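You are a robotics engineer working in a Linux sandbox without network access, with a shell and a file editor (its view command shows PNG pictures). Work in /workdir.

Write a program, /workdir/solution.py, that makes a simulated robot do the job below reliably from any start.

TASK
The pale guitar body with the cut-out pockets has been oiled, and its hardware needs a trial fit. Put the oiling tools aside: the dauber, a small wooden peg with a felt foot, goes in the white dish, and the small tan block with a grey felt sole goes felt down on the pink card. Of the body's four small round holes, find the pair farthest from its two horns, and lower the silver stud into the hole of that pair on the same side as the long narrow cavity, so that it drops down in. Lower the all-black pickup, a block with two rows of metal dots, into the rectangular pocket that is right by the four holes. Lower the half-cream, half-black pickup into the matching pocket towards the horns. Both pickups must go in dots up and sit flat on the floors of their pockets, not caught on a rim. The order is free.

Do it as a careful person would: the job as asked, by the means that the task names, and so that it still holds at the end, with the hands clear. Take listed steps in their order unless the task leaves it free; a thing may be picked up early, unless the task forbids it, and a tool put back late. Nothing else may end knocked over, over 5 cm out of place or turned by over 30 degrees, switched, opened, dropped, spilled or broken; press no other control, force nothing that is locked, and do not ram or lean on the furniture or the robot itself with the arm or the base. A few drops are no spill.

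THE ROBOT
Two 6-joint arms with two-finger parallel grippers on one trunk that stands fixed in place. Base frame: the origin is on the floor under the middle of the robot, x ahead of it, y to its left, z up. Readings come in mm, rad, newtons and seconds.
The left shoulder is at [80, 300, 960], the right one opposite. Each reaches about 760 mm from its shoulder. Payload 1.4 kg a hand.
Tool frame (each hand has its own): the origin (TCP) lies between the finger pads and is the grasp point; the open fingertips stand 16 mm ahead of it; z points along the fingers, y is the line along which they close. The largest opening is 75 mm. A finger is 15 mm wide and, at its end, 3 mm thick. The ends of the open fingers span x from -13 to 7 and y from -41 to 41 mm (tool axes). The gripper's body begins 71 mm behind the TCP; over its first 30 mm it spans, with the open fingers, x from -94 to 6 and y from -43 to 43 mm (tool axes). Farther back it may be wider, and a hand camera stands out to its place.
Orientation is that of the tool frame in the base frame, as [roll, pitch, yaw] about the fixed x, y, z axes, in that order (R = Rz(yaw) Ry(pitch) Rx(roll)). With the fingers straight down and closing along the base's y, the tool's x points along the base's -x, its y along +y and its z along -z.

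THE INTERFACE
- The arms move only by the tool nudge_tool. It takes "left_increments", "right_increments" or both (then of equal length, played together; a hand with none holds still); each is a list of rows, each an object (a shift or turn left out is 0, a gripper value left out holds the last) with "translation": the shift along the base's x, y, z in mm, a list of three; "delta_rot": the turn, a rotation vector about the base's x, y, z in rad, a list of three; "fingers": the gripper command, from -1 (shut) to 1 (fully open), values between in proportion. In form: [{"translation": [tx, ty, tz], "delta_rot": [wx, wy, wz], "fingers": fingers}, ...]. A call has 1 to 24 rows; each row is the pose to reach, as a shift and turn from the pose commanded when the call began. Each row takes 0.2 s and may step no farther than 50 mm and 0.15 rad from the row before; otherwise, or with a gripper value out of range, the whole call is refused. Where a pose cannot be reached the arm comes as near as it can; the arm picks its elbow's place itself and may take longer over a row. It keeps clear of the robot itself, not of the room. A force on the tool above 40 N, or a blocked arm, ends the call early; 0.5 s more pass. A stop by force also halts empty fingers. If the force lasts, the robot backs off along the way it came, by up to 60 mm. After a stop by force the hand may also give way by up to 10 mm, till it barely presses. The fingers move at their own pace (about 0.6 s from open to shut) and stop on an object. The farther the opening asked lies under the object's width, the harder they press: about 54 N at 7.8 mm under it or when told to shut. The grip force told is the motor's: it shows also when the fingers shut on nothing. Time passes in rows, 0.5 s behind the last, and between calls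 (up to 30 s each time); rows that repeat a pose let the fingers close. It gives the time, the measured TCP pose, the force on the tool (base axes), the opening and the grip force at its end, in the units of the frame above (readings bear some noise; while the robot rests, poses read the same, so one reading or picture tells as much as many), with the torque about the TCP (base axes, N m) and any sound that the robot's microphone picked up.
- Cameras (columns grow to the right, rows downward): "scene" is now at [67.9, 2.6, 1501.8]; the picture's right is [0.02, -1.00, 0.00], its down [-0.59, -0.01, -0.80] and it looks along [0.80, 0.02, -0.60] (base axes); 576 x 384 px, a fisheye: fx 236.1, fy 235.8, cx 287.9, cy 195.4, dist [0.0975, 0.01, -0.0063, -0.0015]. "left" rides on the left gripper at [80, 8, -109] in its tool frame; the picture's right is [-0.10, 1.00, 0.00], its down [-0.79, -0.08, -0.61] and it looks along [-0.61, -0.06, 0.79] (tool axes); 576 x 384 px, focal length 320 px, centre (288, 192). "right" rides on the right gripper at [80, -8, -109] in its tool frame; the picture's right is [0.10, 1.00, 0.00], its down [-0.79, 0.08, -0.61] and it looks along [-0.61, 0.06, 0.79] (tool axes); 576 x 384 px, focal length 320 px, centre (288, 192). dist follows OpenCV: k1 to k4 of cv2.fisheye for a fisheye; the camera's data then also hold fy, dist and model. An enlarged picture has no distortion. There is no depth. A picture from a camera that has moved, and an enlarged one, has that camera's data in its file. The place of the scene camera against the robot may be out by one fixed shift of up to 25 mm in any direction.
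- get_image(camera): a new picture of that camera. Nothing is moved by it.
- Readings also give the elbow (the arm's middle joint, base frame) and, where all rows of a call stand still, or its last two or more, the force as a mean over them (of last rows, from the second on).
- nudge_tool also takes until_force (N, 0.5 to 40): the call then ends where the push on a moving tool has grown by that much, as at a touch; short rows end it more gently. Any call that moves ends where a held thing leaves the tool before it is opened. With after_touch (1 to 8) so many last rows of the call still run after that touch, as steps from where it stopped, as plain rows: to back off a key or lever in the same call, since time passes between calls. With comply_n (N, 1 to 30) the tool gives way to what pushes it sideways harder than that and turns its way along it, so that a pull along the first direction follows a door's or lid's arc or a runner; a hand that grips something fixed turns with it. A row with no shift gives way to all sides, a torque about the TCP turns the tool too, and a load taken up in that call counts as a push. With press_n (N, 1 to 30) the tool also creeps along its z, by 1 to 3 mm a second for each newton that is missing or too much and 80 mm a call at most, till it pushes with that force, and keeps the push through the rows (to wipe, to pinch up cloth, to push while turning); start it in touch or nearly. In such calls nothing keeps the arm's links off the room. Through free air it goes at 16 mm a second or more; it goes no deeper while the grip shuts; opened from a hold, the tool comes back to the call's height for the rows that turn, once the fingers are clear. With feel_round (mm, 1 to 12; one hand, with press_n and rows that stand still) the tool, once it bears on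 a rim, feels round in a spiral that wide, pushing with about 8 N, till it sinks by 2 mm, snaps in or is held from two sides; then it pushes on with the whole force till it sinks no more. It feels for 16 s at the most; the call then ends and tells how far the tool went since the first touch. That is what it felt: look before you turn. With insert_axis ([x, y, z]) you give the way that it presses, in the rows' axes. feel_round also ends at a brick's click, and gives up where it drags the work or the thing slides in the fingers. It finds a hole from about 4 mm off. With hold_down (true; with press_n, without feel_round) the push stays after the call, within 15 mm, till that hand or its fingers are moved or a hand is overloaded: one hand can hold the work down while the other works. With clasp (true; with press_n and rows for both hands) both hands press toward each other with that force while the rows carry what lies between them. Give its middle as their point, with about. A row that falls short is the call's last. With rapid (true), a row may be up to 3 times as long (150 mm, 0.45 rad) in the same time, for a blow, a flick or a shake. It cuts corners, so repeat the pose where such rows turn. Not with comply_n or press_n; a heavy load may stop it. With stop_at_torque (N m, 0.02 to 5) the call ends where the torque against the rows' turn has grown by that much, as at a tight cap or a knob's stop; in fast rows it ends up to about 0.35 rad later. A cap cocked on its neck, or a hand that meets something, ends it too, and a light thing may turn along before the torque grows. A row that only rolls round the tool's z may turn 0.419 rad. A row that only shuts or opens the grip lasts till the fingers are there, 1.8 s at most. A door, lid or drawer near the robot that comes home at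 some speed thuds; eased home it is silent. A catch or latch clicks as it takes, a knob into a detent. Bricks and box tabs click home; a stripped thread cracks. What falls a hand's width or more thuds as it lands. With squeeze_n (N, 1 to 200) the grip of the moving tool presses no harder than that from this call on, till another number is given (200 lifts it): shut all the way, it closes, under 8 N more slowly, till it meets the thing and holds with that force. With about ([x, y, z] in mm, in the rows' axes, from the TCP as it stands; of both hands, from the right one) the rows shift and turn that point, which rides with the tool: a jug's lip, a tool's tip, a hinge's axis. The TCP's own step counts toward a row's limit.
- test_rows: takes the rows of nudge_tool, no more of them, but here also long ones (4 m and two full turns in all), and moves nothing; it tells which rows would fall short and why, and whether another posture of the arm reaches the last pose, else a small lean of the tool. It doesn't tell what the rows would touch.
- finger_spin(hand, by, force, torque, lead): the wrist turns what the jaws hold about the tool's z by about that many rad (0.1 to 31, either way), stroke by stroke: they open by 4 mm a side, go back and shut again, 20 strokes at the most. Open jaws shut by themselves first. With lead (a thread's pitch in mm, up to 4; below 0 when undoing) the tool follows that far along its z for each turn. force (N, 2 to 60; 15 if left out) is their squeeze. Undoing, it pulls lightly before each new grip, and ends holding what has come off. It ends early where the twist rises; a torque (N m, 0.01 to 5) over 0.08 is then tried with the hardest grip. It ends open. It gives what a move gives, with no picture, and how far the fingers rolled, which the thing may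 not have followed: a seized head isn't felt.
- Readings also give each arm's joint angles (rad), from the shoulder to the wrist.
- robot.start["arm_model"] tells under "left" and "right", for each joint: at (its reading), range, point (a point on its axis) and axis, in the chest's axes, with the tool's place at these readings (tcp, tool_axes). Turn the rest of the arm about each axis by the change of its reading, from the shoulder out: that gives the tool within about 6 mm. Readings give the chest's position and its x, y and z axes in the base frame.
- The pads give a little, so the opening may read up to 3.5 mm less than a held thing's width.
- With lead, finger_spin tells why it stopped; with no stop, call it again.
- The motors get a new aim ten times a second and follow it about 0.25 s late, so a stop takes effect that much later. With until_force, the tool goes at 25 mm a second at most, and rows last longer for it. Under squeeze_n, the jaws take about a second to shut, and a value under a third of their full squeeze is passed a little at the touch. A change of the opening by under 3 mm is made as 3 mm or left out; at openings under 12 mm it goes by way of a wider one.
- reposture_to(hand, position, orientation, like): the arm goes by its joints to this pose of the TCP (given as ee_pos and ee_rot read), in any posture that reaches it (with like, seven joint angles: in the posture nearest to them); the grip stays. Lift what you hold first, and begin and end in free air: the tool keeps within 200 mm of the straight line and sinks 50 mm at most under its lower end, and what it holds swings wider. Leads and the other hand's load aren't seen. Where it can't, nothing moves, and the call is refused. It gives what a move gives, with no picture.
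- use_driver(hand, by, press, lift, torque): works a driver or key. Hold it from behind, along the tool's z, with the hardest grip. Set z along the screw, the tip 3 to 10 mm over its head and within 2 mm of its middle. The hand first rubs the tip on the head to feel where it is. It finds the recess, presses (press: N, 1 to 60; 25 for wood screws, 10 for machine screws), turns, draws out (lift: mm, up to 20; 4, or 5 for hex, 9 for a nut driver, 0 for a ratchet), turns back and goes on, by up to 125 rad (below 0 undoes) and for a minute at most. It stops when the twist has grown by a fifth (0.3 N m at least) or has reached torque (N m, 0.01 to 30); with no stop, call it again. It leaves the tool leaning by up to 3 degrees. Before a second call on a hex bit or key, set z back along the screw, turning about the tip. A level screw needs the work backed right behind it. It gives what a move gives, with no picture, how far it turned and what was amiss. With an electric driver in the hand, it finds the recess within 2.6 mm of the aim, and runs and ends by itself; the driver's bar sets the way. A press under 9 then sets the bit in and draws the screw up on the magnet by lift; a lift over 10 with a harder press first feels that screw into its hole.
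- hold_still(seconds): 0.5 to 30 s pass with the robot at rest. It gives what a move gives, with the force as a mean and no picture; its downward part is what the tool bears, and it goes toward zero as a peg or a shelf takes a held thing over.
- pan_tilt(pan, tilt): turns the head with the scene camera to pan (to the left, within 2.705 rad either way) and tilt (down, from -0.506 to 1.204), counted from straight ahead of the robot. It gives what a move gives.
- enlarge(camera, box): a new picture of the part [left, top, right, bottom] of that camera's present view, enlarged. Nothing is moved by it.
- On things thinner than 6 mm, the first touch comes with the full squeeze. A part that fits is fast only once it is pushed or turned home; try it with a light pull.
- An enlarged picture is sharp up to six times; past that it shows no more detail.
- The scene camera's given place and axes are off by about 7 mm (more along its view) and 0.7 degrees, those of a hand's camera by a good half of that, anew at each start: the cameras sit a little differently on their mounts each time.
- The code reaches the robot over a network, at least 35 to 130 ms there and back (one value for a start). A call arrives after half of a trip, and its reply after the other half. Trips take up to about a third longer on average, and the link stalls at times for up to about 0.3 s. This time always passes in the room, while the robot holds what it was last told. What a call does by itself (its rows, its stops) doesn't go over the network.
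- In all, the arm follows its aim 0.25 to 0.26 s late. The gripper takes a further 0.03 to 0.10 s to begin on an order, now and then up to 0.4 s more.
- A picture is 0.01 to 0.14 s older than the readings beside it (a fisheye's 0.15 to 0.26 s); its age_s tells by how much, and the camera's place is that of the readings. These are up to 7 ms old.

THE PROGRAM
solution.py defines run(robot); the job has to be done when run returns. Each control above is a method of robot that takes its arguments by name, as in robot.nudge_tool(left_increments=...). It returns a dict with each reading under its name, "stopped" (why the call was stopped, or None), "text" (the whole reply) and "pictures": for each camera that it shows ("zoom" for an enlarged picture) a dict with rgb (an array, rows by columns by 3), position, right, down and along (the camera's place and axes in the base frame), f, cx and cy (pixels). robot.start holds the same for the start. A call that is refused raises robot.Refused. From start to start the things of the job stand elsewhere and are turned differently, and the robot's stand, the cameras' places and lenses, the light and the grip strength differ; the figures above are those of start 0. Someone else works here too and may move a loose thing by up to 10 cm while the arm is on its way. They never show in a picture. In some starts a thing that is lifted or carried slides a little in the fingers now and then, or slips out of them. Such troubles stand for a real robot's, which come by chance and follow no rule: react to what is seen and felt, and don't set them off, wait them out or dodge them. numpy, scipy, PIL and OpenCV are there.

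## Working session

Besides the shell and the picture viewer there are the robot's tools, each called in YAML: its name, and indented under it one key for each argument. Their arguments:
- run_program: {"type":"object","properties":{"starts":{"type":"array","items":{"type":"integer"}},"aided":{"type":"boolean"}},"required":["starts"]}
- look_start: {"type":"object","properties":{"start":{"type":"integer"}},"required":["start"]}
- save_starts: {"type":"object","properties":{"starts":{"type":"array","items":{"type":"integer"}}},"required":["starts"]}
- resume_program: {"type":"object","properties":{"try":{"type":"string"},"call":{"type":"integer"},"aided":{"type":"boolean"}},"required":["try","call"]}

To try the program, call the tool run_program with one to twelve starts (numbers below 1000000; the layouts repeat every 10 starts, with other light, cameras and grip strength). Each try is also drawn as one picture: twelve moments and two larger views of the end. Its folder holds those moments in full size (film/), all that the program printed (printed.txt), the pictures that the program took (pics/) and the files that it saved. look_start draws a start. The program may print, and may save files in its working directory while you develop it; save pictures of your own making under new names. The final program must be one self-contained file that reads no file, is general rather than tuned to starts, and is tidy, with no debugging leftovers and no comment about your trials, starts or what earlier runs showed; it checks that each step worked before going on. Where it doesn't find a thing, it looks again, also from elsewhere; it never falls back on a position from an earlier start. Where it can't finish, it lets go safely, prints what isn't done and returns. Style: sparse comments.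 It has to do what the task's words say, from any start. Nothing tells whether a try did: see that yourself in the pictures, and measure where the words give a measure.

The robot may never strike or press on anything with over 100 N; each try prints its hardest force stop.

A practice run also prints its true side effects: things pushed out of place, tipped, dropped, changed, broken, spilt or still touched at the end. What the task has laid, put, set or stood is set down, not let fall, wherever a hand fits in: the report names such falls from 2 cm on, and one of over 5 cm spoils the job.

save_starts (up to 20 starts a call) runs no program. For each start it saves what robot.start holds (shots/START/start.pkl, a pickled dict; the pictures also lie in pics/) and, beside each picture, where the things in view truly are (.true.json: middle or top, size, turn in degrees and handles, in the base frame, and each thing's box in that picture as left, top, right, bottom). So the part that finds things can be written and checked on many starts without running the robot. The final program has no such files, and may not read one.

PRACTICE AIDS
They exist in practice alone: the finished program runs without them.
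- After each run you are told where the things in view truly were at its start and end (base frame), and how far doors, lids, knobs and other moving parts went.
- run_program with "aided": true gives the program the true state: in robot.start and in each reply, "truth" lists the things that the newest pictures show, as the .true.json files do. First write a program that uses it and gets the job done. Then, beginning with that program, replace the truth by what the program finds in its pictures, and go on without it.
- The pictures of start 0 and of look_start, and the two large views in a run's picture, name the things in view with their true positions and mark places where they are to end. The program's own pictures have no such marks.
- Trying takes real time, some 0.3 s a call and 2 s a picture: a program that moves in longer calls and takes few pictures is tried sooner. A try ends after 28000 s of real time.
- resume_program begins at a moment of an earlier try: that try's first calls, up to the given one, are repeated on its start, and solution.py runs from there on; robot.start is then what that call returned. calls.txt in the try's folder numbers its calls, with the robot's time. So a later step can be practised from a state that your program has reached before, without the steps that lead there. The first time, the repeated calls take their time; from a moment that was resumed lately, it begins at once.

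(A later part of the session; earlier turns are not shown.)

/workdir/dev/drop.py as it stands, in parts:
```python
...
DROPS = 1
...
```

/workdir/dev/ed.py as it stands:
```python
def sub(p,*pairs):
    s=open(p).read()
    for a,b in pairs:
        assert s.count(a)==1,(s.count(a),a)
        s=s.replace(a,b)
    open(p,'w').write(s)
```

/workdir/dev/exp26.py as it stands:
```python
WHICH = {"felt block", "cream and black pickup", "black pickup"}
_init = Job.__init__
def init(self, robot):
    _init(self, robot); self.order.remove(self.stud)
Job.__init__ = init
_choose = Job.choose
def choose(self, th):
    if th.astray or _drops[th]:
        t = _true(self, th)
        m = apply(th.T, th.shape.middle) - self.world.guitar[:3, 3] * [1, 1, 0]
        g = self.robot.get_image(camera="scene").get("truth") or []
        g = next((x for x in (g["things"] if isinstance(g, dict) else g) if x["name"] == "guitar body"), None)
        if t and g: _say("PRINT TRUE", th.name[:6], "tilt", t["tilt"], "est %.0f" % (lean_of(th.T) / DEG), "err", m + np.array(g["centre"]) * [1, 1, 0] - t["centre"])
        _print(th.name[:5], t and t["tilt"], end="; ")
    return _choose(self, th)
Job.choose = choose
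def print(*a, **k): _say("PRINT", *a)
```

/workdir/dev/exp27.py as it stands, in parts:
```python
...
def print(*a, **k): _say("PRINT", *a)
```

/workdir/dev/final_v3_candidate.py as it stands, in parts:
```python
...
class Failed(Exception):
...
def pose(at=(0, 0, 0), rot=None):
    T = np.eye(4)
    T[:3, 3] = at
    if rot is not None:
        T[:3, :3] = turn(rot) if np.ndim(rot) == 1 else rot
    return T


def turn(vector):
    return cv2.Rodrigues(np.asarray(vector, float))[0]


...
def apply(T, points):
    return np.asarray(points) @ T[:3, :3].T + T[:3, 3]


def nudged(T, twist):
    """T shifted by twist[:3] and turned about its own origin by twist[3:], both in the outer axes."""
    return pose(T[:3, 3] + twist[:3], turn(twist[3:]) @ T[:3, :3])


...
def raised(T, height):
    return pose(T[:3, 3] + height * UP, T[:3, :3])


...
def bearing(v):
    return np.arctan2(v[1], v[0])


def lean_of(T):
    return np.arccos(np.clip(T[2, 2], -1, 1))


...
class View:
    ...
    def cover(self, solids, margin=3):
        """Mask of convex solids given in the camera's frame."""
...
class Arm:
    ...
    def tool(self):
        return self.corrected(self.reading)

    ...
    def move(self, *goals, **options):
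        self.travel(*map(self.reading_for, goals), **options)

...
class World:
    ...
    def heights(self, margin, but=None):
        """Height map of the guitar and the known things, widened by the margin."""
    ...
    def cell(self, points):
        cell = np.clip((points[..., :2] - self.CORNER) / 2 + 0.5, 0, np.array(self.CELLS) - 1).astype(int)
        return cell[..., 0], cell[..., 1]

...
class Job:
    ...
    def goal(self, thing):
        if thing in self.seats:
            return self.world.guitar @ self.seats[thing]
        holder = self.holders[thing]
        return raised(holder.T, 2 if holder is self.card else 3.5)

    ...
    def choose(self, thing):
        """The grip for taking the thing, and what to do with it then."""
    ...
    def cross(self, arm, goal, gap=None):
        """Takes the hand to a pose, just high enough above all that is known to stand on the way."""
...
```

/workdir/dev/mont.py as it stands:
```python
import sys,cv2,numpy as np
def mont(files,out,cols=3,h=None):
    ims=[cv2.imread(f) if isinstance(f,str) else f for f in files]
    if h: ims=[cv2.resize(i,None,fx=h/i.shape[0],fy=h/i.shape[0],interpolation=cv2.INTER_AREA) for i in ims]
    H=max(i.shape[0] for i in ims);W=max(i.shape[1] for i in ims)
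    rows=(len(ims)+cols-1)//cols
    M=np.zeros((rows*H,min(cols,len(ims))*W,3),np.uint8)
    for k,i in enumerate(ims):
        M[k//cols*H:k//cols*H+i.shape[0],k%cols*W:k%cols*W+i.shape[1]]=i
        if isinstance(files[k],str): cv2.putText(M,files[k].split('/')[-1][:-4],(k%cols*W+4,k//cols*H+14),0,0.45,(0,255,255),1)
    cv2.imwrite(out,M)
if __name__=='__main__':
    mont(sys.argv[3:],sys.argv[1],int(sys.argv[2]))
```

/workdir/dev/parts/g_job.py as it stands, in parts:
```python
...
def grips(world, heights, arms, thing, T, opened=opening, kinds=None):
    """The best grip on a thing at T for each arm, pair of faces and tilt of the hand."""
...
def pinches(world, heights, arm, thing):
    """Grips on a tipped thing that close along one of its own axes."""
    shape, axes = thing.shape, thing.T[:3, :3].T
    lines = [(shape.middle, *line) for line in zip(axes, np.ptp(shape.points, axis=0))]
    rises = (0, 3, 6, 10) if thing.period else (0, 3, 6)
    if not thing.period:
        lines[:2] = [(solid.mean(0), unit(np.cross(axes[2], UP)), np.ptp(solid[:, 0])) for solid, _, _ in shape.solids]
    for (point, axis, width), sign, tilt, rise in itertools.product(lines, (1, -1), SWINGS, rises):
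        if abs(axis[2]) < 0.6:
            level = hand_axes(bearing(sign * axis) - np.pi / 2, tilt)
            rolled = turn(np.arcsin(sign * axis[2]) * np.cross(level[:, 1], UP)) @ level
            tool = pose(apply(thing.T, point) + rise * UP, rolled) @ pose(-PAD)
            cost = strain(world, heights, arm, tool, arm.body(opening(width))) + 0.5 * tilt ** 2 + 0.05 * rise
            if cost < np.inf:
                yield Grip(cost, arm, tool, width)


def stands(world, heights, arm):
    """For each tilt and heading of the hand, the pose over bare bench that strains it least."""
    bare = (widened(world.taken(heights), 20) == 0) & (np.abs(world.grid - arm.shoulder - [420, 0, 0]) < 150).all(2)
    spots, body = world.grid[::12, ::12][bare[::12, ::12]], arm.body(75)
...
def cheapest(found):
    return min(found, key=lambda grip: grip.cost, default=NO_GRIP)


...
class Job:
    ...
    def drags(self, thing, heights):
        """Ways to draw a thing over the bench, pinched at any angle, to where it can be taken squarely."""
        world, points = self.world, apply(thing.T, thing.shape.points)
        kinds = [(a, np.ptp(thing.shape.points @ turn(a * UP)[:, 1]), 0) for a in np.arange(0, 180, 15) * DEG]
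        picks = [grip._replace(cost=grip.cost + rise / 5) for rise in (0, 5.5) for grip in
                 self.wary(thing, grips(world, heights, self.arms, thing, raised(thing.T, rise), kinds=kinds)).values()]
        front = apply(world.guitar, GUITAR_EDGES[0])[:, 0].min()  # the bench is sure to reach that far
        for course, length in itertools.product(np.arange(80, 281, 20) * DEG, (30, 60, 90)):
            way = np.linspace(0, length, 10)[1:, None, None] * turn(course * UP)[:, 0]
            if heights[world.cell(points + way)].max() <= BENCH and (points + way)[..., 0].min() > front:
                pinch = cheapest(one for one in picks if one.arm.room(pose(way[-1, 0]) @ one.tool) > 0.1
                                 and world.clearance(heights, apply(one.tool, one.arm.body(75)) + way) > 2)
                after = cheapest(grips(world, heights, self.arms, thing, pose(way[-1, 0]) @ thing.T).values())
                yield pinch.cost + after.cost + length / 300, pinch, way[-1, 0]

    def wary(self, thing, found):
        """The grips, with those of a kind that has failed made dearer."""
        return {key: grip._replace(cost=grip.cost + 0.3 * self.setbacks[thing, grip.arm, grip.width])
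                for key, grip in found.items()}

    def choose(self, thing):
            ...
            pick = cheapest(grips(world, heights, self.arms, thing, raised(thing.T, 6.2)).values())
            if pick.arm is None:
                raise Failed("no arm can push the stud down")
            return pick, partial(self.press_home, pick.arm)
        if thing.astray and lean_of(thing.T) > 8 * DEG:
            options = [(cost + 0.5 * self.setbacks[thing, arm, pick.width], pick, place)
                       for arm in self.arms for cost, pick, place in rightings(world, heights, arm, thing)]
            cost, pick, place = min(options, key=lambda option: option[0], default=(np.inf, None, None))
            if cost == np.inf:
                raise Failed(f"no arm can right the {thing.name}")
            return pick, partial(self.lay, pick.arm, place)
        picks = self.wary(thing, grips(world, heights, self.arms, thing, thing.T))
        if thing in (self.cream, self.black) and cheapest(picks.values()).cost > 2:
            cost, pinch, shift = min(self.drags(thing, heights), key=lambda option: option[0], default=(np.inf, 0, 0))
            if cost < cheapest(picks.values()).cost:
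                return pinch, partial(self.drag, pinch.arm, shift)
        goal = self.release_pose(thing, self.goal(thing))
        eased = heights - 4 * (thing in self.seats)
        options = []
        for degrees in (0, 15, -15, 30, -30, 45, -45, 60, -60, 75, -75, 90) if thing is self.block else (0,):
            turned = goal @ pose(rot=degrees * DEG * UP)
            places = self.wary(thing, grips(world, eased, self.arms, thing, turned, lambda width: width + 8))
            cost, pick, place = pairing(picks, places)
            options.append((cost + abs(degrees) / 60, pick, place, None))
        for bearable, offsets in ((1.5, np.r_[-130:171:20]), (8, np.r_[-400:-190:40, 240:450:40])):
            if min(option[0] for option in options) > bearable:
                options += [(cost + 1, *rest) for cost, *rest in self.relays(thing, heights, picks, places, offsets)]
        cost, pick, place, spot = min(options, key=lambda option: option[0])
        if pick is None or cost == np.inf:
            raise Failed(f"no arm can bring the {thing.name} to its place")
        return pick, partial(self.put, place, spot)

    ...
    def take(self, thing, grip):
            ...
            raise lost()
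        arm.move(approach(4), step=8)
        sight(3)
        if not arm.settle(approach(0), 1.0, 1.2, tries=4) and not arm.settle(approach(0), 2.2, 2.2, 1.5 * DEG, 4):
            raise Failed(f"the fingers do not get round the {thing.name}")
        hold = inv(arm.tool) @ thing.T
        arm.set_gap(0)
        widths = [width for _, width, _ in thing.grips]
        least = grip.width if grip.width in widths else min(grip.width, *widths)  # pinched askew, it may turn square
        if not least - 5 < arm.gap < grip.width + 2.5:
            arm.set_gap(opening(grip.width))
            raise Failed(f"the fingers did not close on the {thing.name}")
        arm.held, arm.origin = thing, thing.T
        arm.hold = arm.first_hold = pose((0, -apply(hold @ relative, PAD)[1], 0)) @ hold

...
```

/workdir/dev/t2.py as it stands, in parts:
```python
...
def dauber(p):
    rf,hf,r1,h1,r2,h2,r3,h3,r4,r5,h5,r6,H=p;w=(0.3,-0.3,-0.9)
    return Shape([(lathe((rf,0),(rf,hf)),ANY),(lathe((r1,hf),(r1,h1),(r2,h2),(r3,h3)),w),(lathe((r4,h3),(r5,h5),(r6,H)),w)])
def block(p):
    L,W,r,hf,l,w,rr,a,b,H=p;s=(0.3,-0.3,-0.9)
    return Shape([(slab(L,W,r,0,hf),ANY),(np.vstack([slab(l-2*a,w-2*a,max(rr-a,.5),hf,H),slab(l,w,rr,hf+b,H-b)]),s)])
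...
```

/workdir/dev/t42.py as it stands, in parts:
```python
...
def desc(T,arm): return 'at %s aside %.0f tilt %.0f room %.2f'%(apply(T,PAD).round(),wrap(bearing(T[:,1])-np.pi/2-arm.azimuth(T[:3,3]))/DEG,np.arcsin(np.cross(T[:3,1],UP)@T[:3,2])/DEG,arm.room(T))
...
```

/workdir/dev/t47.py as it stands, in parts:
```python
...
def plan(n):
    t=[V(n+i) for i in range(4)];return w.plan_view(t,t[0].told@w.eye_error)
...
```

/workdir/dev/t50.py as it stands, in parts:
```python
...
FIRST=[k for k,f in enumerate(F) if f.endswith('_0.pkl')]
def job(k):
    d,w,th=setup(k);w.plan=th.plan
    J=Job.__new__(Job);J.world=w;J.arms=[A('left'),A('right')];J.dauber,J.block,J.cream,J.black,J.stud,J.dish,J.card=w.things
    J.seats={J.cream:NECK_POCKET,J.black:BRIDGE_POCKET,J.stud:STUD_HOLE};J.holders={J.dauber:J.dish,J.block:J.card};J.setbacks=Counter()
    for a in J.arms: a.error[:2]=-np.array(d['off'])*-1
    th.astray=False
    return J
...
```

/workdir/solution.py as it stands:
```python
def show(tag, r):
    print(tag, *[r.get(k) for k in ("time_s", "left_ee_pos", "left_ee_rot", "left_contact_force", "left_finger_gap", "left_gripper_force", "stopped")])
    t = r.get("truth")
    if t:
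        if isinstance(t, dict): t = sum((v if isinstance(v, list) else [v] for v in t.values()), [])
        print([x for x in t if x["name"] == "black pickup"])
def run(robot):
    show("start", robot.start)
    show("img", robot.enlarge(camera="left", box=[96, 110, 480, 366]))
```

```bash
cd /workdir/dev; cat t42.py; cat t41.py | head -40; ls drops | wc -l; cat t43.py t44.py t45.py | cut -c1-260 | head -60; nproc
```

```text
from t41 import *
class A(Arm):
    def __init__(s,side):
        s.side=side;s.sign=1 if side=='left' else -1;s.shoulder=np.array([60.,300*s.sign,960]);s.error=np.zeros(23)
        st=pickle.load(open(sorted(glob.glob('/workdir/shots/*/start.pkl'))[0],'rb'));s.state=st
        s.lens=View(st['pictures'][side]);s.mount=inv(s.reading)@s.lens.told
def desc(T,arm): return 'at %s aside %.0f tilt %.0f room %.2f'%(apply(T,PAD).round(),wrap(bearing(T[:,1])-np.pi/2-arm.azimuth(T[:3,3]))/DEG,np.arcsin(np.cross(T[:3,1],UP)@T[:3,2])/DEG,arm.room(T))
R=pickle.load(open('t41.pkl','rb'))
def plan(k):
    cv2.setNumThreads(1);d,w,th=setup(k);th.T=R[k][0];arms=[A('left'),A('right')];out=''
    for step in range(4):
        t0=time.time();H=w.heights(2,but=th)
        o=[x for a in arms for x in rightings(w,H,a,th)]
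        c,p,pl=min(o,key=lambda x:x[0],default=(np.inf,0,0))
        out+='%2d %s lean %3.0f '%(k,th.name[:6],lean_of(th.T)/DEG)
        if c==np.inf: return out+'NONE %d'%sum(len(list(pinches(w,H,a,th))) for a in arms)
        T=pl@inv(p.tool)@th.T
        out+='cost %.1f %s w%.0f pick %s -> %s lean %.0f %.0fs\n'%(c,p.arm.side[0],p.width,desc(p.tool,p.arm),desc(pl,p.arm),lean_of(T)/DEG,time.time()-t0)
        q=round(lean_of(T)/(90*DEG))
        if q==0: return out[:-1]
        goal=q*90*DEG if th.period else 96*DEG if th.name=='dauber' else 86*DEG
        T=pose(rot=unit(np.cross(UP,T[:3,2]))*(goal-lean_of(T))+1e-9)@pose(rot=T[:3,:3]);T[:3,3]=apply(pl@inv(p.tool)@th.T,th.shape.middle)-T[:3,:3]@th.shape.middle
        th.T=raised(T,BENCH-apply(T,th.shape.points)[:,2].min())
    return out
if __name__=='__main__':
    for r in mp.Pool(2).map(plan,[k for k,r in enumerate(R) if r[0] is not None and lean_of(r[0])>8*DEG],1): print(r)
from lib import *
import time,multiprocessing as mp
F=sorted(glob.glob('drops/*.pkl'))
def setup(k):
    d=pickle.load(open(F[k],'rb'))
    w=World(None);w.guitar,w.eye_errors[0.0]=d["guitar"],d["eye_error"];T={t.name:t for t in w.things}
    for n,x in d['things'].items(): T[n].T=x
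    th=T[d['name']];th.T=None;th.astray=True
    w.plan=unview(d['plan']);w.plan.tint=np.float32(d['tint'])
    th.plan=unview(d['plan']);th.plan.tint=np.float32(d['before'])
    view=unview(d['close']);w.head_view=lambda c,r:view
    return d,w,th
def one(k):
    cv2.setNumThreads(1);t0=time.time();d,w,th=setup(k)
    w.search(th,w.plan,1);up=th.T
    true=np.array(d['true']['centre'])+np.r_[d['off'],0]
    s=lambda T:'none'.ljust(17) if T is None else 'err %4.1f lean %3.0f'%(np.linalg.norm(apply(T,th.shape.middle)-true),lean_of(T)/DEG)
    t1=time.time();w.search_fallen(th,[])
    return th.T,th.astray,'%2d %s %3d | %s | %s %d %.0fs'%(k,th.name[:6].ljust(6),d['true']['tilt'],s(up),s(th.T),th.astray,time.time()-t1)
if __name__=='__main__':
    R=mp.Pool(2).map(one,range(len(F)),1);pickle.dump(R,open('t41.pkl','wb'))
    for r in R: print(r[2])
33
from t41 import *
for k in range(len(F)):
    d,w,th=setup(k);plan=w.plan
    same = plan.likeness(th.plan.tint, (0.2, 0.05, 0.05))
    true=np.array(d['true']['centre'])+np.r_[d['off'],0];px=plan.pixels(apply(inv(plan.told),true))
    out=[]
    for tint in (th.shape.tints[0],):
        news=cv2.GaussianBlur(plan.likeness(*TINTS[tint],1.5)*(1-same),(0,0),8)
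        m=np.zeros(news.shape,np.uint8);cv2.circle(m,tuple(int(v) for v in px),45,1,-1)
        out.append('%.2f/%.2f'%(news[m>0].max(),news[m==0].max()))
    print(k,th.name[:4],d['true']['tilt'],*out,end=' | ')
from t41 import *
k=int(sys.argv[1])
d,w,th=setup(k)
true=np.array(d['true']['centre'])+np.r_[d['off'],0]
w.search(th,w.plan,1)
print('up',th.T[:3,3], 'true',true)
rf=w.refine_fallen
ims=[]
def rf2(thing,T,view,heights):
    T0=T;T,share=rf(thing,T,view,heights)
    ev,_=EV
    print('from lean %3.0f at %s -> lean %3.0f at %s share %.2f cover %.0f'%(lean_of(T0)/DEG,T0[:3,3].round(),lean_of(T)/DEG,T[:3,3].round(),share,w.overlap(thing,T,ev)[0]))
    return T,share
EV=w.evidence(th);print(EV[1])
w.refine_fallen=rf2
w.search_fallen(th,[])
v=w.head_view(0,0)
im=draw(v,w.model(th,th.T)(v,inv(v.told@w.eye_error)@th.T))
cv2.imwrite('v.png',np.hstack([v.rgb[...,::-1],im]))
from t42 import *
def go(name):
  cv2.setNumThreads(1)
  d,w,th=setup(26)
  a=A('left');out=[]
  th=[t for t in w.things if t.name==name][0]
  for t in w.things:
      if t.name in ('dauber','stud','black pickup','felt block'): t.T=None
  for yaw in range(0,360,45):
    lean=96 if name=='dauber' else 86
    T=pose((490,280,0),turn(yaw*DEG*UP)@turn([0,lean*DEG,0]));T[:2,3]-=(T[:3,:3]@th.shape.middle)[:2]
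    th.T=raised(T,BENCH-apply(T,th.shape.points)[:,2].min())
    H=w.heights(2,but=th)
    P=list(pinches(w,H,a,th))
    tl=[np.arcsin(np.cross(p.tool[:3,1],UP)@p.tool[:3,2])/DEG for p in P]
    o=list(rightings(w,H,a,th))
    c,p,pl=min(o,key=lambda x:x[0],default=(np.inf,0,0))
    s='%s head yaw %3d n %3d tilts %s '%(name,yaw,len(P),(round(min(tl)),round(max(tl))) if tl else '')
    if c<np.inf:
        T=pl@inv(p.tool)@th.T
        s+='cost %.1f w%.0f pick %s -> %s lean %.0f'%(c,p.width,desc(p.tool,p.arm),desc(pl,p.arm),lean_of(T)/DEG)
    out.append(s)
  return '\n'.join(out)
for r in mp.Pool(2).map(go,('dauber','stud')): print(r)
2
```

resume_program:
  try: "066_start106"
  call: 190
  aided: true

```text
start 106: the program ran to its end; ended at 245 s after 1 calls; force stops 0; side effects: bridge pickup is still touched; picture: runs/071_start106/film.png
truly, at the start (base frame, mm): lower tailpiece hole top [572.0, -22.0, 916.0], turned -15.0 degrees; felt oil dauber middle [614.0, -213.0, 943.0], turned -90.0 degrees; felt waxing block middle [580.0, 90.0, 958.0], turned -90.0 degrees; build card middle [633.0, 349.0, 901.0], turned 88.0 degrees; black pickup middle [686.0, 230.0, 910.0], turned -19.0 degrees; bridge pickup pocket top [613.0, -105.0, 924.0], turned -90.0 degrees; neck pickup pocket top [614.0, -203.0, 924.0], turned -90.0 degrees; tool drawer middle [650.0, 320.0, 740.0], slid to 0.0 (shut 0.0, open 360.0); hardware drawer middle [650.0, -460.0, 740.0], slid to 0.0 (shut 0.0, open 360.0); guitar body middle [619.0, -106.0, 921.0], turned -90.0 degrees; clamp drawer middle [650.0, -70.0, 740.0], slid to 0.0 (shut 0.0, open 360.0); drilled stud holder middle [755.0, -450.0, 911.0], turned -108.0 degrees; wooden mallet middle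 [762.0, 455.0, 930.0], turned 88.0 degrees
truly, at the end (base frame, mm): lower tailpiece hole top [572.0, -22.0, 916.0], turned -15.0 degrees; felt oil dauber middle [637.0, -384.0, 936.0], turned -107.0 degrees; white oil dish middle [636.0, -383.0, 918.0], turned -77.0 degrees; felt waxing block middle [635.0, 349.0, 918.0], turned -92.0 degrees; build card middle [635.0, 349.0, 901.0], turned 88.0 degrees; black pickup middle [685.0, 231.0, 977.0], turned -19.0 degrees; bridge pickup pocket top [613.0, -105.0, 924.0], turned -90.0 degrees; cream striped pickup middle [617.0, -203.0, 934.0], turned -89.0 degrees; neck pickup pocket top [614.0, -203.0, 924.0], turned -90.0 degrees; wood paring middle [795.0, 244.0, 901.0], turned -20.0 degrees; scrap tin middle [875.0, 310.0, 930.0], turned -90.0 degrees; tool drawer middle [650.0, 320.0, 740.0], slid to 0.0 (shut 0.0, open 360.0); fretboard oil bottle middle [935.0, 175.0, 964.0], turned -125.0 degrees; lid middle [935.0, 175.0, 1023.0], turned -125.0 degrees; guitar body middle [619.0, -106.0, 921.0], turned -90.0 degrees; black pickup bobbin middle [930.0, 80.0, 906.0], turned -55.0 degrees
truly, parts that move: tool drawer slides from 0 (shut) to 360 (open) mm: 0 at the start, 0 to 0 on the way, 0 at the end; hardware drawer slides from 0 (shut) to 360 (open) mm: 0 at the start, 0 to 0 on the way, 0 at the end; clamp drawer slides from 0 (shut) to 360 (open) mm: 0 at the start, 0 to 0 on the way, 0 at the end
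start 244.5 [680.0, 232.5, 994.1] [3.007, 0.868, 2.658] [-6.9, 1.6, -2.8] 66.2 58.9 None
[{'name': 'black pickup', 'centre': [685.0, 231.0, 977.0], 'size': [34.0, 67.0, 20.0], 'yaw': -19.0, 'tilt': 1, 'foot_top_z': [966.0, 987.0]}]
img None None None None None None None
[{'name': 'black pickup', 'centre': [685.0, 231.0, 977.0], 'size': [34.0, 67.0, 20.0], 'yaw': -19.0, 'tilt': 1, 'foot_top_z': [966.0, 987.0]}]
```

```bash
cd /workdir/dev; cat lib.py | head -20; cp -r parts parts_old_13; cat > t54.py <<'EOF'
from t50 import *
def rest(th,T,level=BENCH):
    return raised(T,level-apply(T,th.shape.points)[:,2].min())
def case(seed):
    cv2.setNumThreads(1);rng=np.random.default_rng(seed);j=job(FIRST[seed%len(FIRST)]);w=j.world
    th=[j.cream,j.black,j.block][seed//len(FIRST)%3]
    j.dauber.T=j.goal(j.dauber)
    def erase(t):
        m=w.plan.cover([apply(inv(w.plan.told)@t.T,t.shape.points)],8);w.plan.tint[m>0]=0
    if th is not j.block: j.block.T=j.goal(j.block)
    if th is j.black: erase(j.cream);j.cream.T=j.goal(j.cream)
    erase(th);g=w.guitar[:3,3]
    xr,yr={j.cream:((-130,60),(-330,-30)),j.black:((-130,110),(60,420)),j.block:((-130,70),(100,480))}[th]
    att=rng.choice(['side','side','side','back','back','end'])
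    R0={'side':turn([rng.choice([-90,90])*DEG,0,0]),'back':turn([np.pi,0,0]),'end':turn([0,rng.choice([-90,90])*DEG,0])}[att]
    h=w.heights(1,but=th)
    while True:
        Rm=turn(rng.uniform(0,7)*UP)@R0
        T=pose((g[0]+rng.uniform(*xr),g[1]+rng.uniform(*yr),0),Rm)@pose(-th.shape.middle)
        z=h[w.cell(apply(T,th.shape.skin))]
        if z.max()==BENCH or (z.max()==TOP and (z==TOP).mean()>.8): th.T=rest(th,T,z.max());break
    th.astray=True
    return j,w,th,att,g
def one(seed):
    j,w,th,att,g=case(seed);m=apply(th.T,th.shape.middle)
    far=min(np.linalg.norm((m-a.shoulder)[:2]) for a in j.arms)
    line='%d %s %s at %s far %.0f:'%(seed,th.name[:5],att,(m-g).round(),far);bad=False;t0=time.time()
    for hop in range(8):
        try: pick,seq=j.choose(th)
        except Failed as e: line+=' FAIL';bad=True;break
        n=seq.func.__name__
        line+=' %s-%s%d[%.1f]'%(n,pick.arm.side[0],pick.width,pick.cost)
        if n=='drag':
            c=apply(th.T,th.shape.middle);T=th.T
            if SQUARE:
                yaws=np.arange(-45,46,1)*DEG
                ws=[np.ptp((apply(T,th.shape.points)@turn(a*UP).T)@pick.tool[:3,1]) for a in yaws]
                k=45
                while 0<k<90 and min(ws[k-1],ws[k+1])<ws[k]-1e-6: k+=1 if ws[k+1]<ws[k-1] else -1
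                T=pose(c,yaws[k]*UP)@pose(-c)@T
            th.T=pose(seq.args[1])@T;line+='>%s'%seq.args[1][:2].round()
        elif n=='lay':
            T=seq.args[1]@inv(pick.tool)@th.T;q=round(lean_of(T)/(90*DEG));c=apply(T,th.shape.middle)
            if q==0: break
            k=np.abs(T[2,:3]).argmax();v=T[:3,k]*np.sign(T[2,k])
            th.T=rest(th,pose(c,np.cross(v,UP)/max(np.linalg.norm(np.cross(v,UP)),1e-9)*np.arccos(min(v[2],1)))@pose(-c)@T)
        else: break
    else: line+=' LOOP';bad=True
    return bad,line+' %.0fs'%(time.time()-t0)
SQUARE=True
if __name__=='__main__':
    R_=mp.Pool(2).map(one,eval(sys.argv[1]),1)
    print('bad',sum(r[0] for r in R_),'of',len(R_))
    for r in R_:
        if r[0] or 'drag' in r[1] or len(sys.argv)>2: print(r[1])
EOF
time timeout 560 python3 t54.py "range(48)"
```

```text
import glob,sys,pickle
sys.path.insert(0,'/workdir/dev')
for f in sorted(glob.glob('/workdir/dev/parts/*.py')): exec(compile(open(f).read(),f,'exec'))
from mont import mont
np.set_printoptions(precision=2,suppress=True,linewidth=200)
def draw(view,edges,im=None,colour=(0,0,255),n=0):
    im=view.rgb[...,::-1].copy() if im is None else im
    for u,nn in zip(edges.pixels,edges.normals):
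        cv2.circle(im,tuple((u*16).astype(int)),10,colour,-1,cv2.LINE_AA,4)
        if n: cv2.line(im,tuple((u*16).astype(int)),tuple(((u+n*nn)*16).astype(int)),colour,1,cv2.LINE_AA,4)
    return im
import json,os
from PIL import Image
def load(path):
    p=json.load(open(path[:-4]+'.json'));p['rgb']=np.array(Image.open(path).convert('RGB'));return p
def zooms(run): return [load(f) for f in sorted(glob.glob(f'/workdir/runs/{run}/pics/*_zoom.png'))]
TRUTH=pickle.load(open('/workdir/dev/truth.pkl','rb'))

def _view(v):
    _,png,f,c,told,hid=v
bad 2 of 48
35 black side at [97. 95. 17.] far 684: FAIL 6s
37 black side at [ 39. 175.  17.] far 655: FAIL 6s
real	7m8.492s
user	12m58.279s
sys	0m1.496s
```

```bash
cd /workdir/dev; cat ed.py; python3 - <<'EOF'
from ed import sub
sub('parts/g_job.py',
('''        """Ways to draw a thing over the bench, pinched at any angle, to where it can be taken squarely."""
        world, points = self.world, apply(thing.T, thing.shape.points)
        kinds = [(a, np.ptp(thing.shape.points @ turn(a * UP)[:, 1]), 0) for a in np.arange(0, 180, 15) * DEG]
        picks = [grip._replace(cost=grip.cost + rise / 5) for rise in (0, 5.5) for grip in
                 self.wary(thing, grips(world, heights, self.arms, thing, raised(thing.T, rise), kinds=kinds)).values()]
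''','''        """Ways to draw a thing over the bench, pinched at any angle, to where it can be taken squarely."""
        world, points = self.world, apply(thing.T, thing.shape.points)
        base = points[:, 2].max() - thing.shape.points[:, 2].max()
        T = pose([*points.mean(0)[:2], base], bearing(thing.T[:, 0]) * UP)  # as if it stood upright with its top there
        kinds = [(a, np.ptp(points @ T[:3, :3] @ turn(a * UP)[:, 1]), 0) for a in np.arange(0, 180, 15) * DEG]
        picks = [grip._replace(cost=grip.cost + rise / 5) for rise in (0, 5.5) for grip in
                 self.wary(thing, grips(world, heights, self.arms, thing, raised(T, rise), kinds=kinds)).values()]
'''),
('''pose(way[-1, 0]) @ thing.T).values())
                yield''','''pose(way[-1, 0]) @ T).values())
                yield'''),
('''            if cost == np.inf:
                raise Failed(f"no arm can right the {thing.name}")
            return pick, partial(self.lay, pick.arm, place)
''','''            if cost < np.inf:
                return pick, partial(self.lay, pick.arm, place)
            cost, pinch, shift = min(self.drags(thing, heights), key=lambda option: option[0], default=(np.inf, 0, 0))
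            if cost == np.inf:
                raise Failed(f"no arm can right the {thing.name}")
            return pinch, partial(self.drag, pinch.arm, shift)
'''),
('''        least = grip.width if grip.width in widths else min(grip.width, *widths)  # pinched askew, it may turn square
''','''        thinnest = min(grip.width, *widths, thing.shape.points[:, 2].max())
        least = grip.width if grip.width in widths else thinnest  # pinched askew, it may turn square
'''))
EOF
cat > t55.py <<'EOF'
from t54 import *
def one2(a):
    k,x,y,yaw,att=a
    cv2.setNumThreads(1);j=job(FIRST[k]);w=j.world;th=j.black
    j.dauber.T=j.goal(j.dauber);j.block.T=j.goal(j.block);j.cream.T=j.goal(j.cream)
    R0={'side':turn([90*DEG,0,0]),'back':turn([np.pi,0,0]),'end':turn([0,90*DEG,0])}[att]
    arm=j.arms[0];sh=arm.shoulder+arm.error[:3]
    th.T=rest(th,pose((sh[0]+x,sh[1]+y,0),turn(yaw*DEG*UP)@R0)@pose(-th.shape.middle));th.astray=True
    try: p,s=j.choose(th);return '%s%d[%.1f]'%(s.func.__name__[0],p.width,p.cost)
    except Failed: return '---'
if __name__=='__main__':
    P=mp.Pool(2)
    for att in ('side','back'):
      for x in (660,680,695):
        print(att,x,*P.map(one2,[(0,x,-20,yaw,att) for yaw in range(0,180,30)],1),flush=True)
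EOF
time python3 t54.py "[35,37]"; time timeout 500 python3 t55.py
```

```text
def sub(p,*pairs):
    s=open(p).read()
    for a,b in pairs:
        assert s.count(a)==1,(s.count(a),a)
        s=s.replace(a,b)
    open(p,'w').write(s)
bad 2 of 2
35 black side at [97. 95. 17.] far 684: FAIL 5s
37 black side at [ 39. 175.  17.] far 655: FAIL 5s
side 660 l16[0.8] d47[0.8] l66[3.2] l66[0.8] d65[1.5] l16[3.0]
side 680 l16[2.7] --- --- l66[2.8] --- ---
side 695 --- --- --- --- --- ---
back 660 l34[1.4] d56[0.9] l66[3.6] l66[1.4] d68[1.4] l34[3.6]
back 680 l34[3.2] d56[3.0] d68[3.5] l66[3.2] d68[3.5] d56[3.0]
back 695 --- --- --- --- --- ---
real	0m6.810s
user	0m11.798s
sys	0m0.336s

real	1m45.373s
user	3m21.703s
sys	0m0.910s
```

```bash
cd /workdir/dev; python3 - <<'EOF'
from ed import sub
sub('parts/g_job.py',
('''        base = points[:, 2].max() - thing.shape.points[:, 2].max()
        T = pose([*points.mean(0)[:2], base], bearing(thing.T[:, 0]) * UP)  # as if it stood upright with its top there
''','''        base = min(points[:, 2].max() - thing.shape.points[:, 2].max(), BENCH)
        T = pose([*points.mean(0)[:2], base], bearing(thing.T[:, 0]) * UP)  # as if it stood upright
'''))
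EOF
cat > t56.py <<'EOF'
from t54 import *
for seed in eval(sys.argv[1]):
    j,w,th,att,g=case(seed);H=w.heights(2,but=th)
    print(seed,att,'yaw',bearing(th.T[:,0])/DEG,apply(th.T,th.shape.middle), g)
    points=apply(th.T,th.shape.points)
    T = pose([*points.mean(0)[:2], BENCH], bearing(th.T[:, 0]) * UP)
    kinds = [(a, np.ptp(points @ T[:3, :3] @ turn(a * UP)[:, 1]), 0) for a in np.arange(0, 180, 15) * DEG]
    for rise in (0,5.5,10,15):
        G=grips(w,H,j.arms,th,raised(T,rise),kinds=kinds);print(rise,len(G),[(round(p.cost,1),round(p.width),desc(p.tool,p.arm)) for p in sorted(G.values(),key=lambda p:p.cost)[:2]])
    D=list(j.drags(th,H));print(len(D),[(round(c,1),s.round()) for c,p,s in sorted(D,key=lambda o:o[0])[:3]])
    im=np.uint8(np.clip((H-890)*4,0,255));im=cv2.cvtColor(im,cv2.COLOR_GRAY2BGR)
    for p in points: im[w.cell(p)]=(0,0,255)
    cv2.imwrite('v%d.png'%seed,im[::-1,::-1])
EOF
python3 t56.py "[35,37]"; time timeout 500 python3 t55.py
```

```text
35 side yaw 15.00362458658624 [713.32  98.85 959.05] [616.08   4.01 942.  ]
0 0 []
5.5 0 []
10 0 []
15 0 []
0 []
37 side yaw 27.671148757307733 [666.35  50.98 959.05] [ 627.67 -123.84  942.  ]
0 0 []
5.5 0 []
10 0 []
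15 0 []
0 []
side 660 l16[0.8] d47[0.7] l66[3.2] l66[0.8] d65[1.3] l16[3.0]
side 680 l16[2.7] d47[3.0] d65[3.8] l66[2.8] d65[3.7] d47[2.9]
side 695 --- --- --- --- --- ---
back 660 l34[1.4] d56[0.9] l66[3.6] l66[1.4] d68[1.4] l34[3.6]
back 680 l34[3.2] d56[3.0] d68[3.5] l66[3.2] d68[3.5] d56[3.0]
back 695 --- --- --- --- --- ---
real	1m45.502s
user	3m23.109s
sys	0m0.905s
```

```bash
cd /workdir/dev; python3 - <<'EOF'
from ed import sub
sub('parts/g_job.py',
('''thing.shape.points[:, 2].max(), BENCH)
''','''thing.shape.points[:, 2].max(), points[:, 2].min())
'''),
('''        front = apply(world.guitar, GUITAR_EDGES[0])[:, 0].min()  # the bench is sure to reach that far
''','''        yield 2 * cheapest(picks).cost + 4, cheapest(picks), np.zeros(3)  # the pinch alone turns it square to the hand
        front = apply(world.guitar, GUITAR_EDGES[0])[:, 0].min()  # the bench is sure to reach that far
'''),
('''key=lambda option: option[0], default=(np.inf, 0, 0))
            if cost == np.inf''','''key=lambda option: option[0])
            if cost == np.inf'''),
('''key=lambda option: option[0], default=(np.inf, 0, 0))
            if cost <''','''key=lambda option: option[0])
            if cost <'''))
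EOF
sed -i 's/T = pose(\[\*points.mean(0)\[:2\], BENCH\]/T = pose([*points.mean(0)[:2], points[:,2].min()]/' t56.py; python3 t56.py "[35,37]"; python3 t54.py "[35,37]" v
```

```text
35 side yaw 15.00362458658624 [713.32  98.85 959.05] [616.08   4.01 942.  ]
0 0 []
5.5 0 []
10 0 []
15 0 []
1 [(inf, array([0., 0., 0.]))]
37 side yaw 27.671148757307733 [666.35  50.98 959.05] [ 627.67 -123.84  942.  ]
0 9 [(np.float64(0.4), 58, 'at [669.  46. 962.] aside 5 tilt 55 room 0.50'), (np.float64(0.9), 65, 'at [669.  46. 962.] aside -10 tilt 55 room 0.47')]
5.5 8 [(np.float64(0.4), 58, 'at [669.  46. 967.] aside 5 tilt 55 room 0.47'), (np.float64(1.1), 65, 'at [669.  46. 967.] aside -10 tilt 55 room 0.44')]
10 7 [(np.float64(0.5), 58, 'at [669.  46. 972.] aside 5 tilt 55 room 0.45'), (np.float64(1.3), 65, 'at [669.  46. 972.] aside -10 tilt 55 room 0.42')]
15 6 [(np.float64(0.7), 58, 'at [669.  46. 976.] aside 5 tilt 55 room 0.43'), (np.float64(1.5), 65, 'at [669.  46. 976.] aside -10 tilt 55 room 0.40')]
1 [(np.float64(4.8), array([0., 0., 0.]))]
bad 1 of 2
35 black side at [97. 95. 17.] far 684: FAIL 5s
37 black side at [ 39. 175.  17.] far 655: drag-l58[0.4]>[0. 0.] lay-l16[0.5] lay-l66[0.5] 19s
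```

```bash
cd /workdir/dev; cat > exp30.py <<'EOF'
_forced = Counter()
_rightings = rightings
def rightings(world, heights, arm, thing):
    _forced[thing] += 1
    return iter(()) if _forced[thing] <= 2 else _rightings(world, heights, arm, thing)
_drags = Job.drags
def drags(self, th, heights):
    o = list(_drags(self, th, heights))
    return o[:1] if th is self.black and th.astray else o
Job.drags = drags
_cross0 = Job.cross
def cross(self, arm, goal, gap=None):
    if arm.held and _drops[arm.held] < DROPS and arm.held.name in WHICH:
        arm.move(raised(arm.tool, 30))
        arm.move(nudged(arm.tool, np.r_[0, 0, 30, arm.tool[:3, 2] * 0.0 + np.cross(arm.tool[:3, 1], UP) * 0.6]))
    return _cross0(self, arm, goal, gap)
Job.cross = cross
EOF
cat parts/*.py tracer.py drop.py exp26.py exp30.py > ../solution.py; python3 -c "import ast;ast.parse(open('../solution.py').read())"
```

```text
(no output)
```

run_program:
  starts: [206,201,203]
  aided: true

```text
start 206: the program ran to its end; ended at 456 s after 394 calls; force stops 0; side effects: none; picture: runs/072_start206/film.png
truly, at the start (base frame, mm): bridge stud middle [600.0, -300.0, 918.0], turned -90.0 degrees; lower tailpiece hole top [572.0, -22.0, 916.0], turned -15.0 degrees; felt oil dauber middle [614.0, -213.0, 943.0], turned -90.0 degrees; felt waxing block middle [580.0, 90.0, 958.0], turned -90.0 degrees; build card middle [633.0, 349.0, 901.0], turned 88.0 degrees; black pickup middle [686.0, 230.0, 910.0], turned -19.0 degrees; bridge pickup pocket top [613.0, -105.0, 924.0], turned -90.0 degrees; neck pickup pocket top [614.0, -203.0, 924.0], turned -90.0 degrees; tool drawer middle [650.0, 320.0, 740.0], slid to 0.0 (shut 0.0, open 360.0); hardware drawer middle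 [650.0, -460.0, 740.0], slid to 0.0 (shut 0.0, open 360.0); guitar body middle [619.0, -106.0, 921.0], turned -90.0 degrees; clamp drawer middle [650.0, -70.0, 740.0], slid to 0.0 (shut 0.0, open 360.0); drilled stud holder middle [755.0, -450.0, 911.0], turned -108.0 degrees; wooden mallet middle [762.0, 455.0, 930.0], turned 88.0 degrees
truly, at the end (base frame, mm): lower tailpiece hole top [572.0, -21.0, 916.0], turned -15.0 degrees; felt oil dauber middle [637.0, -383.0, 936.0], turned -108.0 degrees; white oil dish middle [636.0, -383.0, 918.0], turned -77.0 degrees; felt waxing block middle [637.0, 349.0, 918.0], turned -91.0 degrees; build card middle [633.0, 349.0, 901.0], turned 88.0 degrees; black pickup middle [616.0, -105.0, 934.0], turned -89.0 degrees; bridge pickup pocket top [613.0, -105.0, 924.0], turned -90.0 degrees; cream striped pickup middle [615.0, -205.0, 934.0], turned -88.0 degrees; neck pickup pocket top [614.0, -203.0, 924.0], turned -90.0 degrees
truly, parts that move: tool drawer slides from 0 (shut) to 360 (open) mm: 0 at the start, 0 to 0 on the way, 0 at the end; hardware drawer slides from 0 (shut) to 360 (open) mm: 0 at the start, 0 to 0 on the way, 0 at the end; clamp drawer slides from 0 (shut) to 360 (open) mm: 0 at the start, 0 to 0 on the way, 0 at the end; rosewood board middle fret slides from 0 (shut) to 2 (open) mm: 0 at the start, 0 to 0 on the way, 0 at the end; bench scale tare button slides from 0 (shut) to 2 (open) mm: -0 at the start, -0 to -0 on the way, -0 at the end
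felt  0; cream 0; black 0;

start 201: the program ran to its end; ended at 1138 s after 811 calls; force stops 0; side effects: none; picture: runs/072_start201/film.png
truly, at the start (base frame, mm): bridge stud middle [550.0, -250.0, 918.0], turned -90.0 degrees; lower tailpiece hole top [522.0, 28.0, 916.0], turned -15.0 degrees; felt oil dauber middle [564.0, -163.0, 943.0], turned -90.0 degrees; felt waxing block middle [530.0, 140.0, 958.0], turned -90.0 degrees; build card middle [460.0, 447.0, 901.0], turned 138.0 degrees; black pickup middle [567.0, 328.0, 910.0], turned -121.0 degrees; bridge pickup pocket top [563.0, -55.0, 924.0], turned -90.0 degrees; cream striped pickup middle [460.0, -270.0, 910.0], turned -90.0 degrees; neck pickup pocket top [564.0, -153.0, 924.0], turned -90.0 degrees; tool drawer middle [600.0, 370.0, 740.0], slid to 0.0 (shut 0.0, open 360.0); hardware drawer middle [600.0, -410.0, 740.0], slid to 0.0 (shut 0.0, open 360.0); guitar body middle [569.0, -56.0, 921.0], turned -90.0 degrees; drilled stud holder middle [705.0, -400.0, 911.0], turned -108.0 degrees; clamp drawer middle [600.0, -20.0, 740.0], slid to 0.0 (shut 0.0, open 360.0)
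truly, at the end (base frame, mm): lower tailpiece hole top [522.0, 28.0, 916.0], turned -15.0 degrees; felt oil dauber middle [505.0, -420.0, 936.0], turned -121.0 degrees; white oil dish middle [501.0, -419.0, 918.0], turned 48.0 degrees; felt waxing block middle [462.0, 445.0, 918.0], turned -42.0 degrees; build card middle [460.0, 447.0, 901.0], turned 138.0 degrees; black pickup middle [564.0, -55.0, 934.0], turned -89.0 degrees; bridge pickup pocket top [563.0, -55.0, 924.0], turned -90.0 degrees; cream striped pickup middle [566.0, -154.0, 934.0], turned -88.0 degrees; neck pickup pocket top [564.0, -153.0, 924.0], turned -90.0 degrees
truly, parts that move: tool drawer slides from 0 (shut) to 360 (open) mm: 0 at the start, 0 to 0 on the way, 0 at the end; hardware drawer slides from 0 (shut) to 360 (open) mm: 0 at the start, 0 to 0 on the way, 0 at the end; clamp drawer slides from 0 (shut) to 360 (open) mm: 0 at the start, 0 to 0 on the way, 0 at the end; maple board middle fret slides from 0 (shut) to 2 (open) mm: 0 at the start, 0 to 0 on the way, 0 at the end; rosewood board middle fret slides from 0 (shut) to 2 (open) mm: 0 at the start, 0 to 0 on the way, 0 at the end; bench scale tare button slides from 0 (shut) to 2 (open) mm: -0 at the start, -0 to -0 on the way, -0 at the end
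felt  180; felt  None; felt  90; felt  90; felt  90; felt  90; felt  90; felt  0; cream 0; black 180; black 180; black 180; black 90; black 0; black 0;

start 203: the program ran to its end; ended at 1128 s after 790 calls; force stops 1, the hardest at 40 N; side effects: none; picture: runs/072_start203/film.png
truly, at the start (base frame, mm): bridge stud middle [600.0, -200.0, 918.0], turned -90.0 degrees; lower tailpiece hole top [572.0, 78.0, 916.0], turned -15.0 degrees; felt oil dauber middle [614.0, -113.0, 943.0], turned -90.0 degrees; white oil dish middle [636.0, -332.0, 918.0], turned 49.0 degrees; felt waxing block middle [580.0, 190.0, 958.0], turned -90.0 degrees; build card middle [488.0, 367.0, 901.0], turned -72.0 degrees; bridge pickup pocket top [613.0, -5.0, 924.0], turned -90.0 degrees; cream striped pickup middle [510.0, -220.0, 910.0], turned -90.0 degrees; neck pickup pocket top [614.0, -103.0, 924.0], turned -90.0 degrees; hardware drawer middle [650.0, -360.0, 740.0], slid to 0.0 (shut 0.0, open 360.0); tool drawer middle [650.0, 420.0, 740.0], slid to 0.0 (shut 0.0, open 360.0); guitar body middle [619.0, -6.0, 921.0], turned -90.0 degrees; drilled stud holder middle [755.0, -350.0, 911.0], turned -108.0 degrees; clamp drawer middle [650.0, 30.0, 740.0], slid to 0.0 (shut 0.0, open 360.0)
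truly, at the end (base frame, mm): lower tailpiece hole top [572.0, 79.0, 916.0], turned -15.0 degrees; felt oil dauber middle [639.0, -330.0, 936.0], turned -112.0 degrees; white oil dish middle [636.0, -332.0, 918.0], turned 50.0 degrees; felt waxing block middle [472.0, 368.0, 918.0], turned -87.0 degrees; build card middle [470.0, 373.0, 901.0], turned -71.0 degrees; black pickup middle [531.0, 298.0, 910.0], turned -82.0 degrees; bridge pickup pocket top [613.0, -5.0, 924.0], turned -90.0 degrees; cream striped pickup middle [615.0, -105.0, 934.0], turned -89.0 degrees; neck pickup pocket top [615.0, -102.0, 924.0], turned -90.0 degrees
truly, parts that move: hardware drawer slides from 0 (shut) to 360 (open) mm: 0 at the start, 0 to 0 on the way, 0 at the end; tool drawer slides from 0 (shut) to 360 (open) mm: 0 at the start, 0 to 0 on the way, 0 at the end; clamp drawer slides from 0 (shut) to 360 (open) mm: 0 at the start, 0 to 0 on the way, 0 at the end; maple board middle fret slides from 0 (shut) to 2 (open) mm: 0 at the start, 0 to 0 on the way, 0 at the end; rosewood board middle fret slides from 0 (shut) to 2 (open) mm: 0 at the start, 0 to 0 on the way, 0 at the end; bench scale tare button slides from 0 (shut) to 2 (open) mm: -0 at the start, -0 to -0 on the way, -0 at the end
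felt  4; cream 180; cream 180; cream 90; cream 0; cream 0; felt  0; black 180;
```

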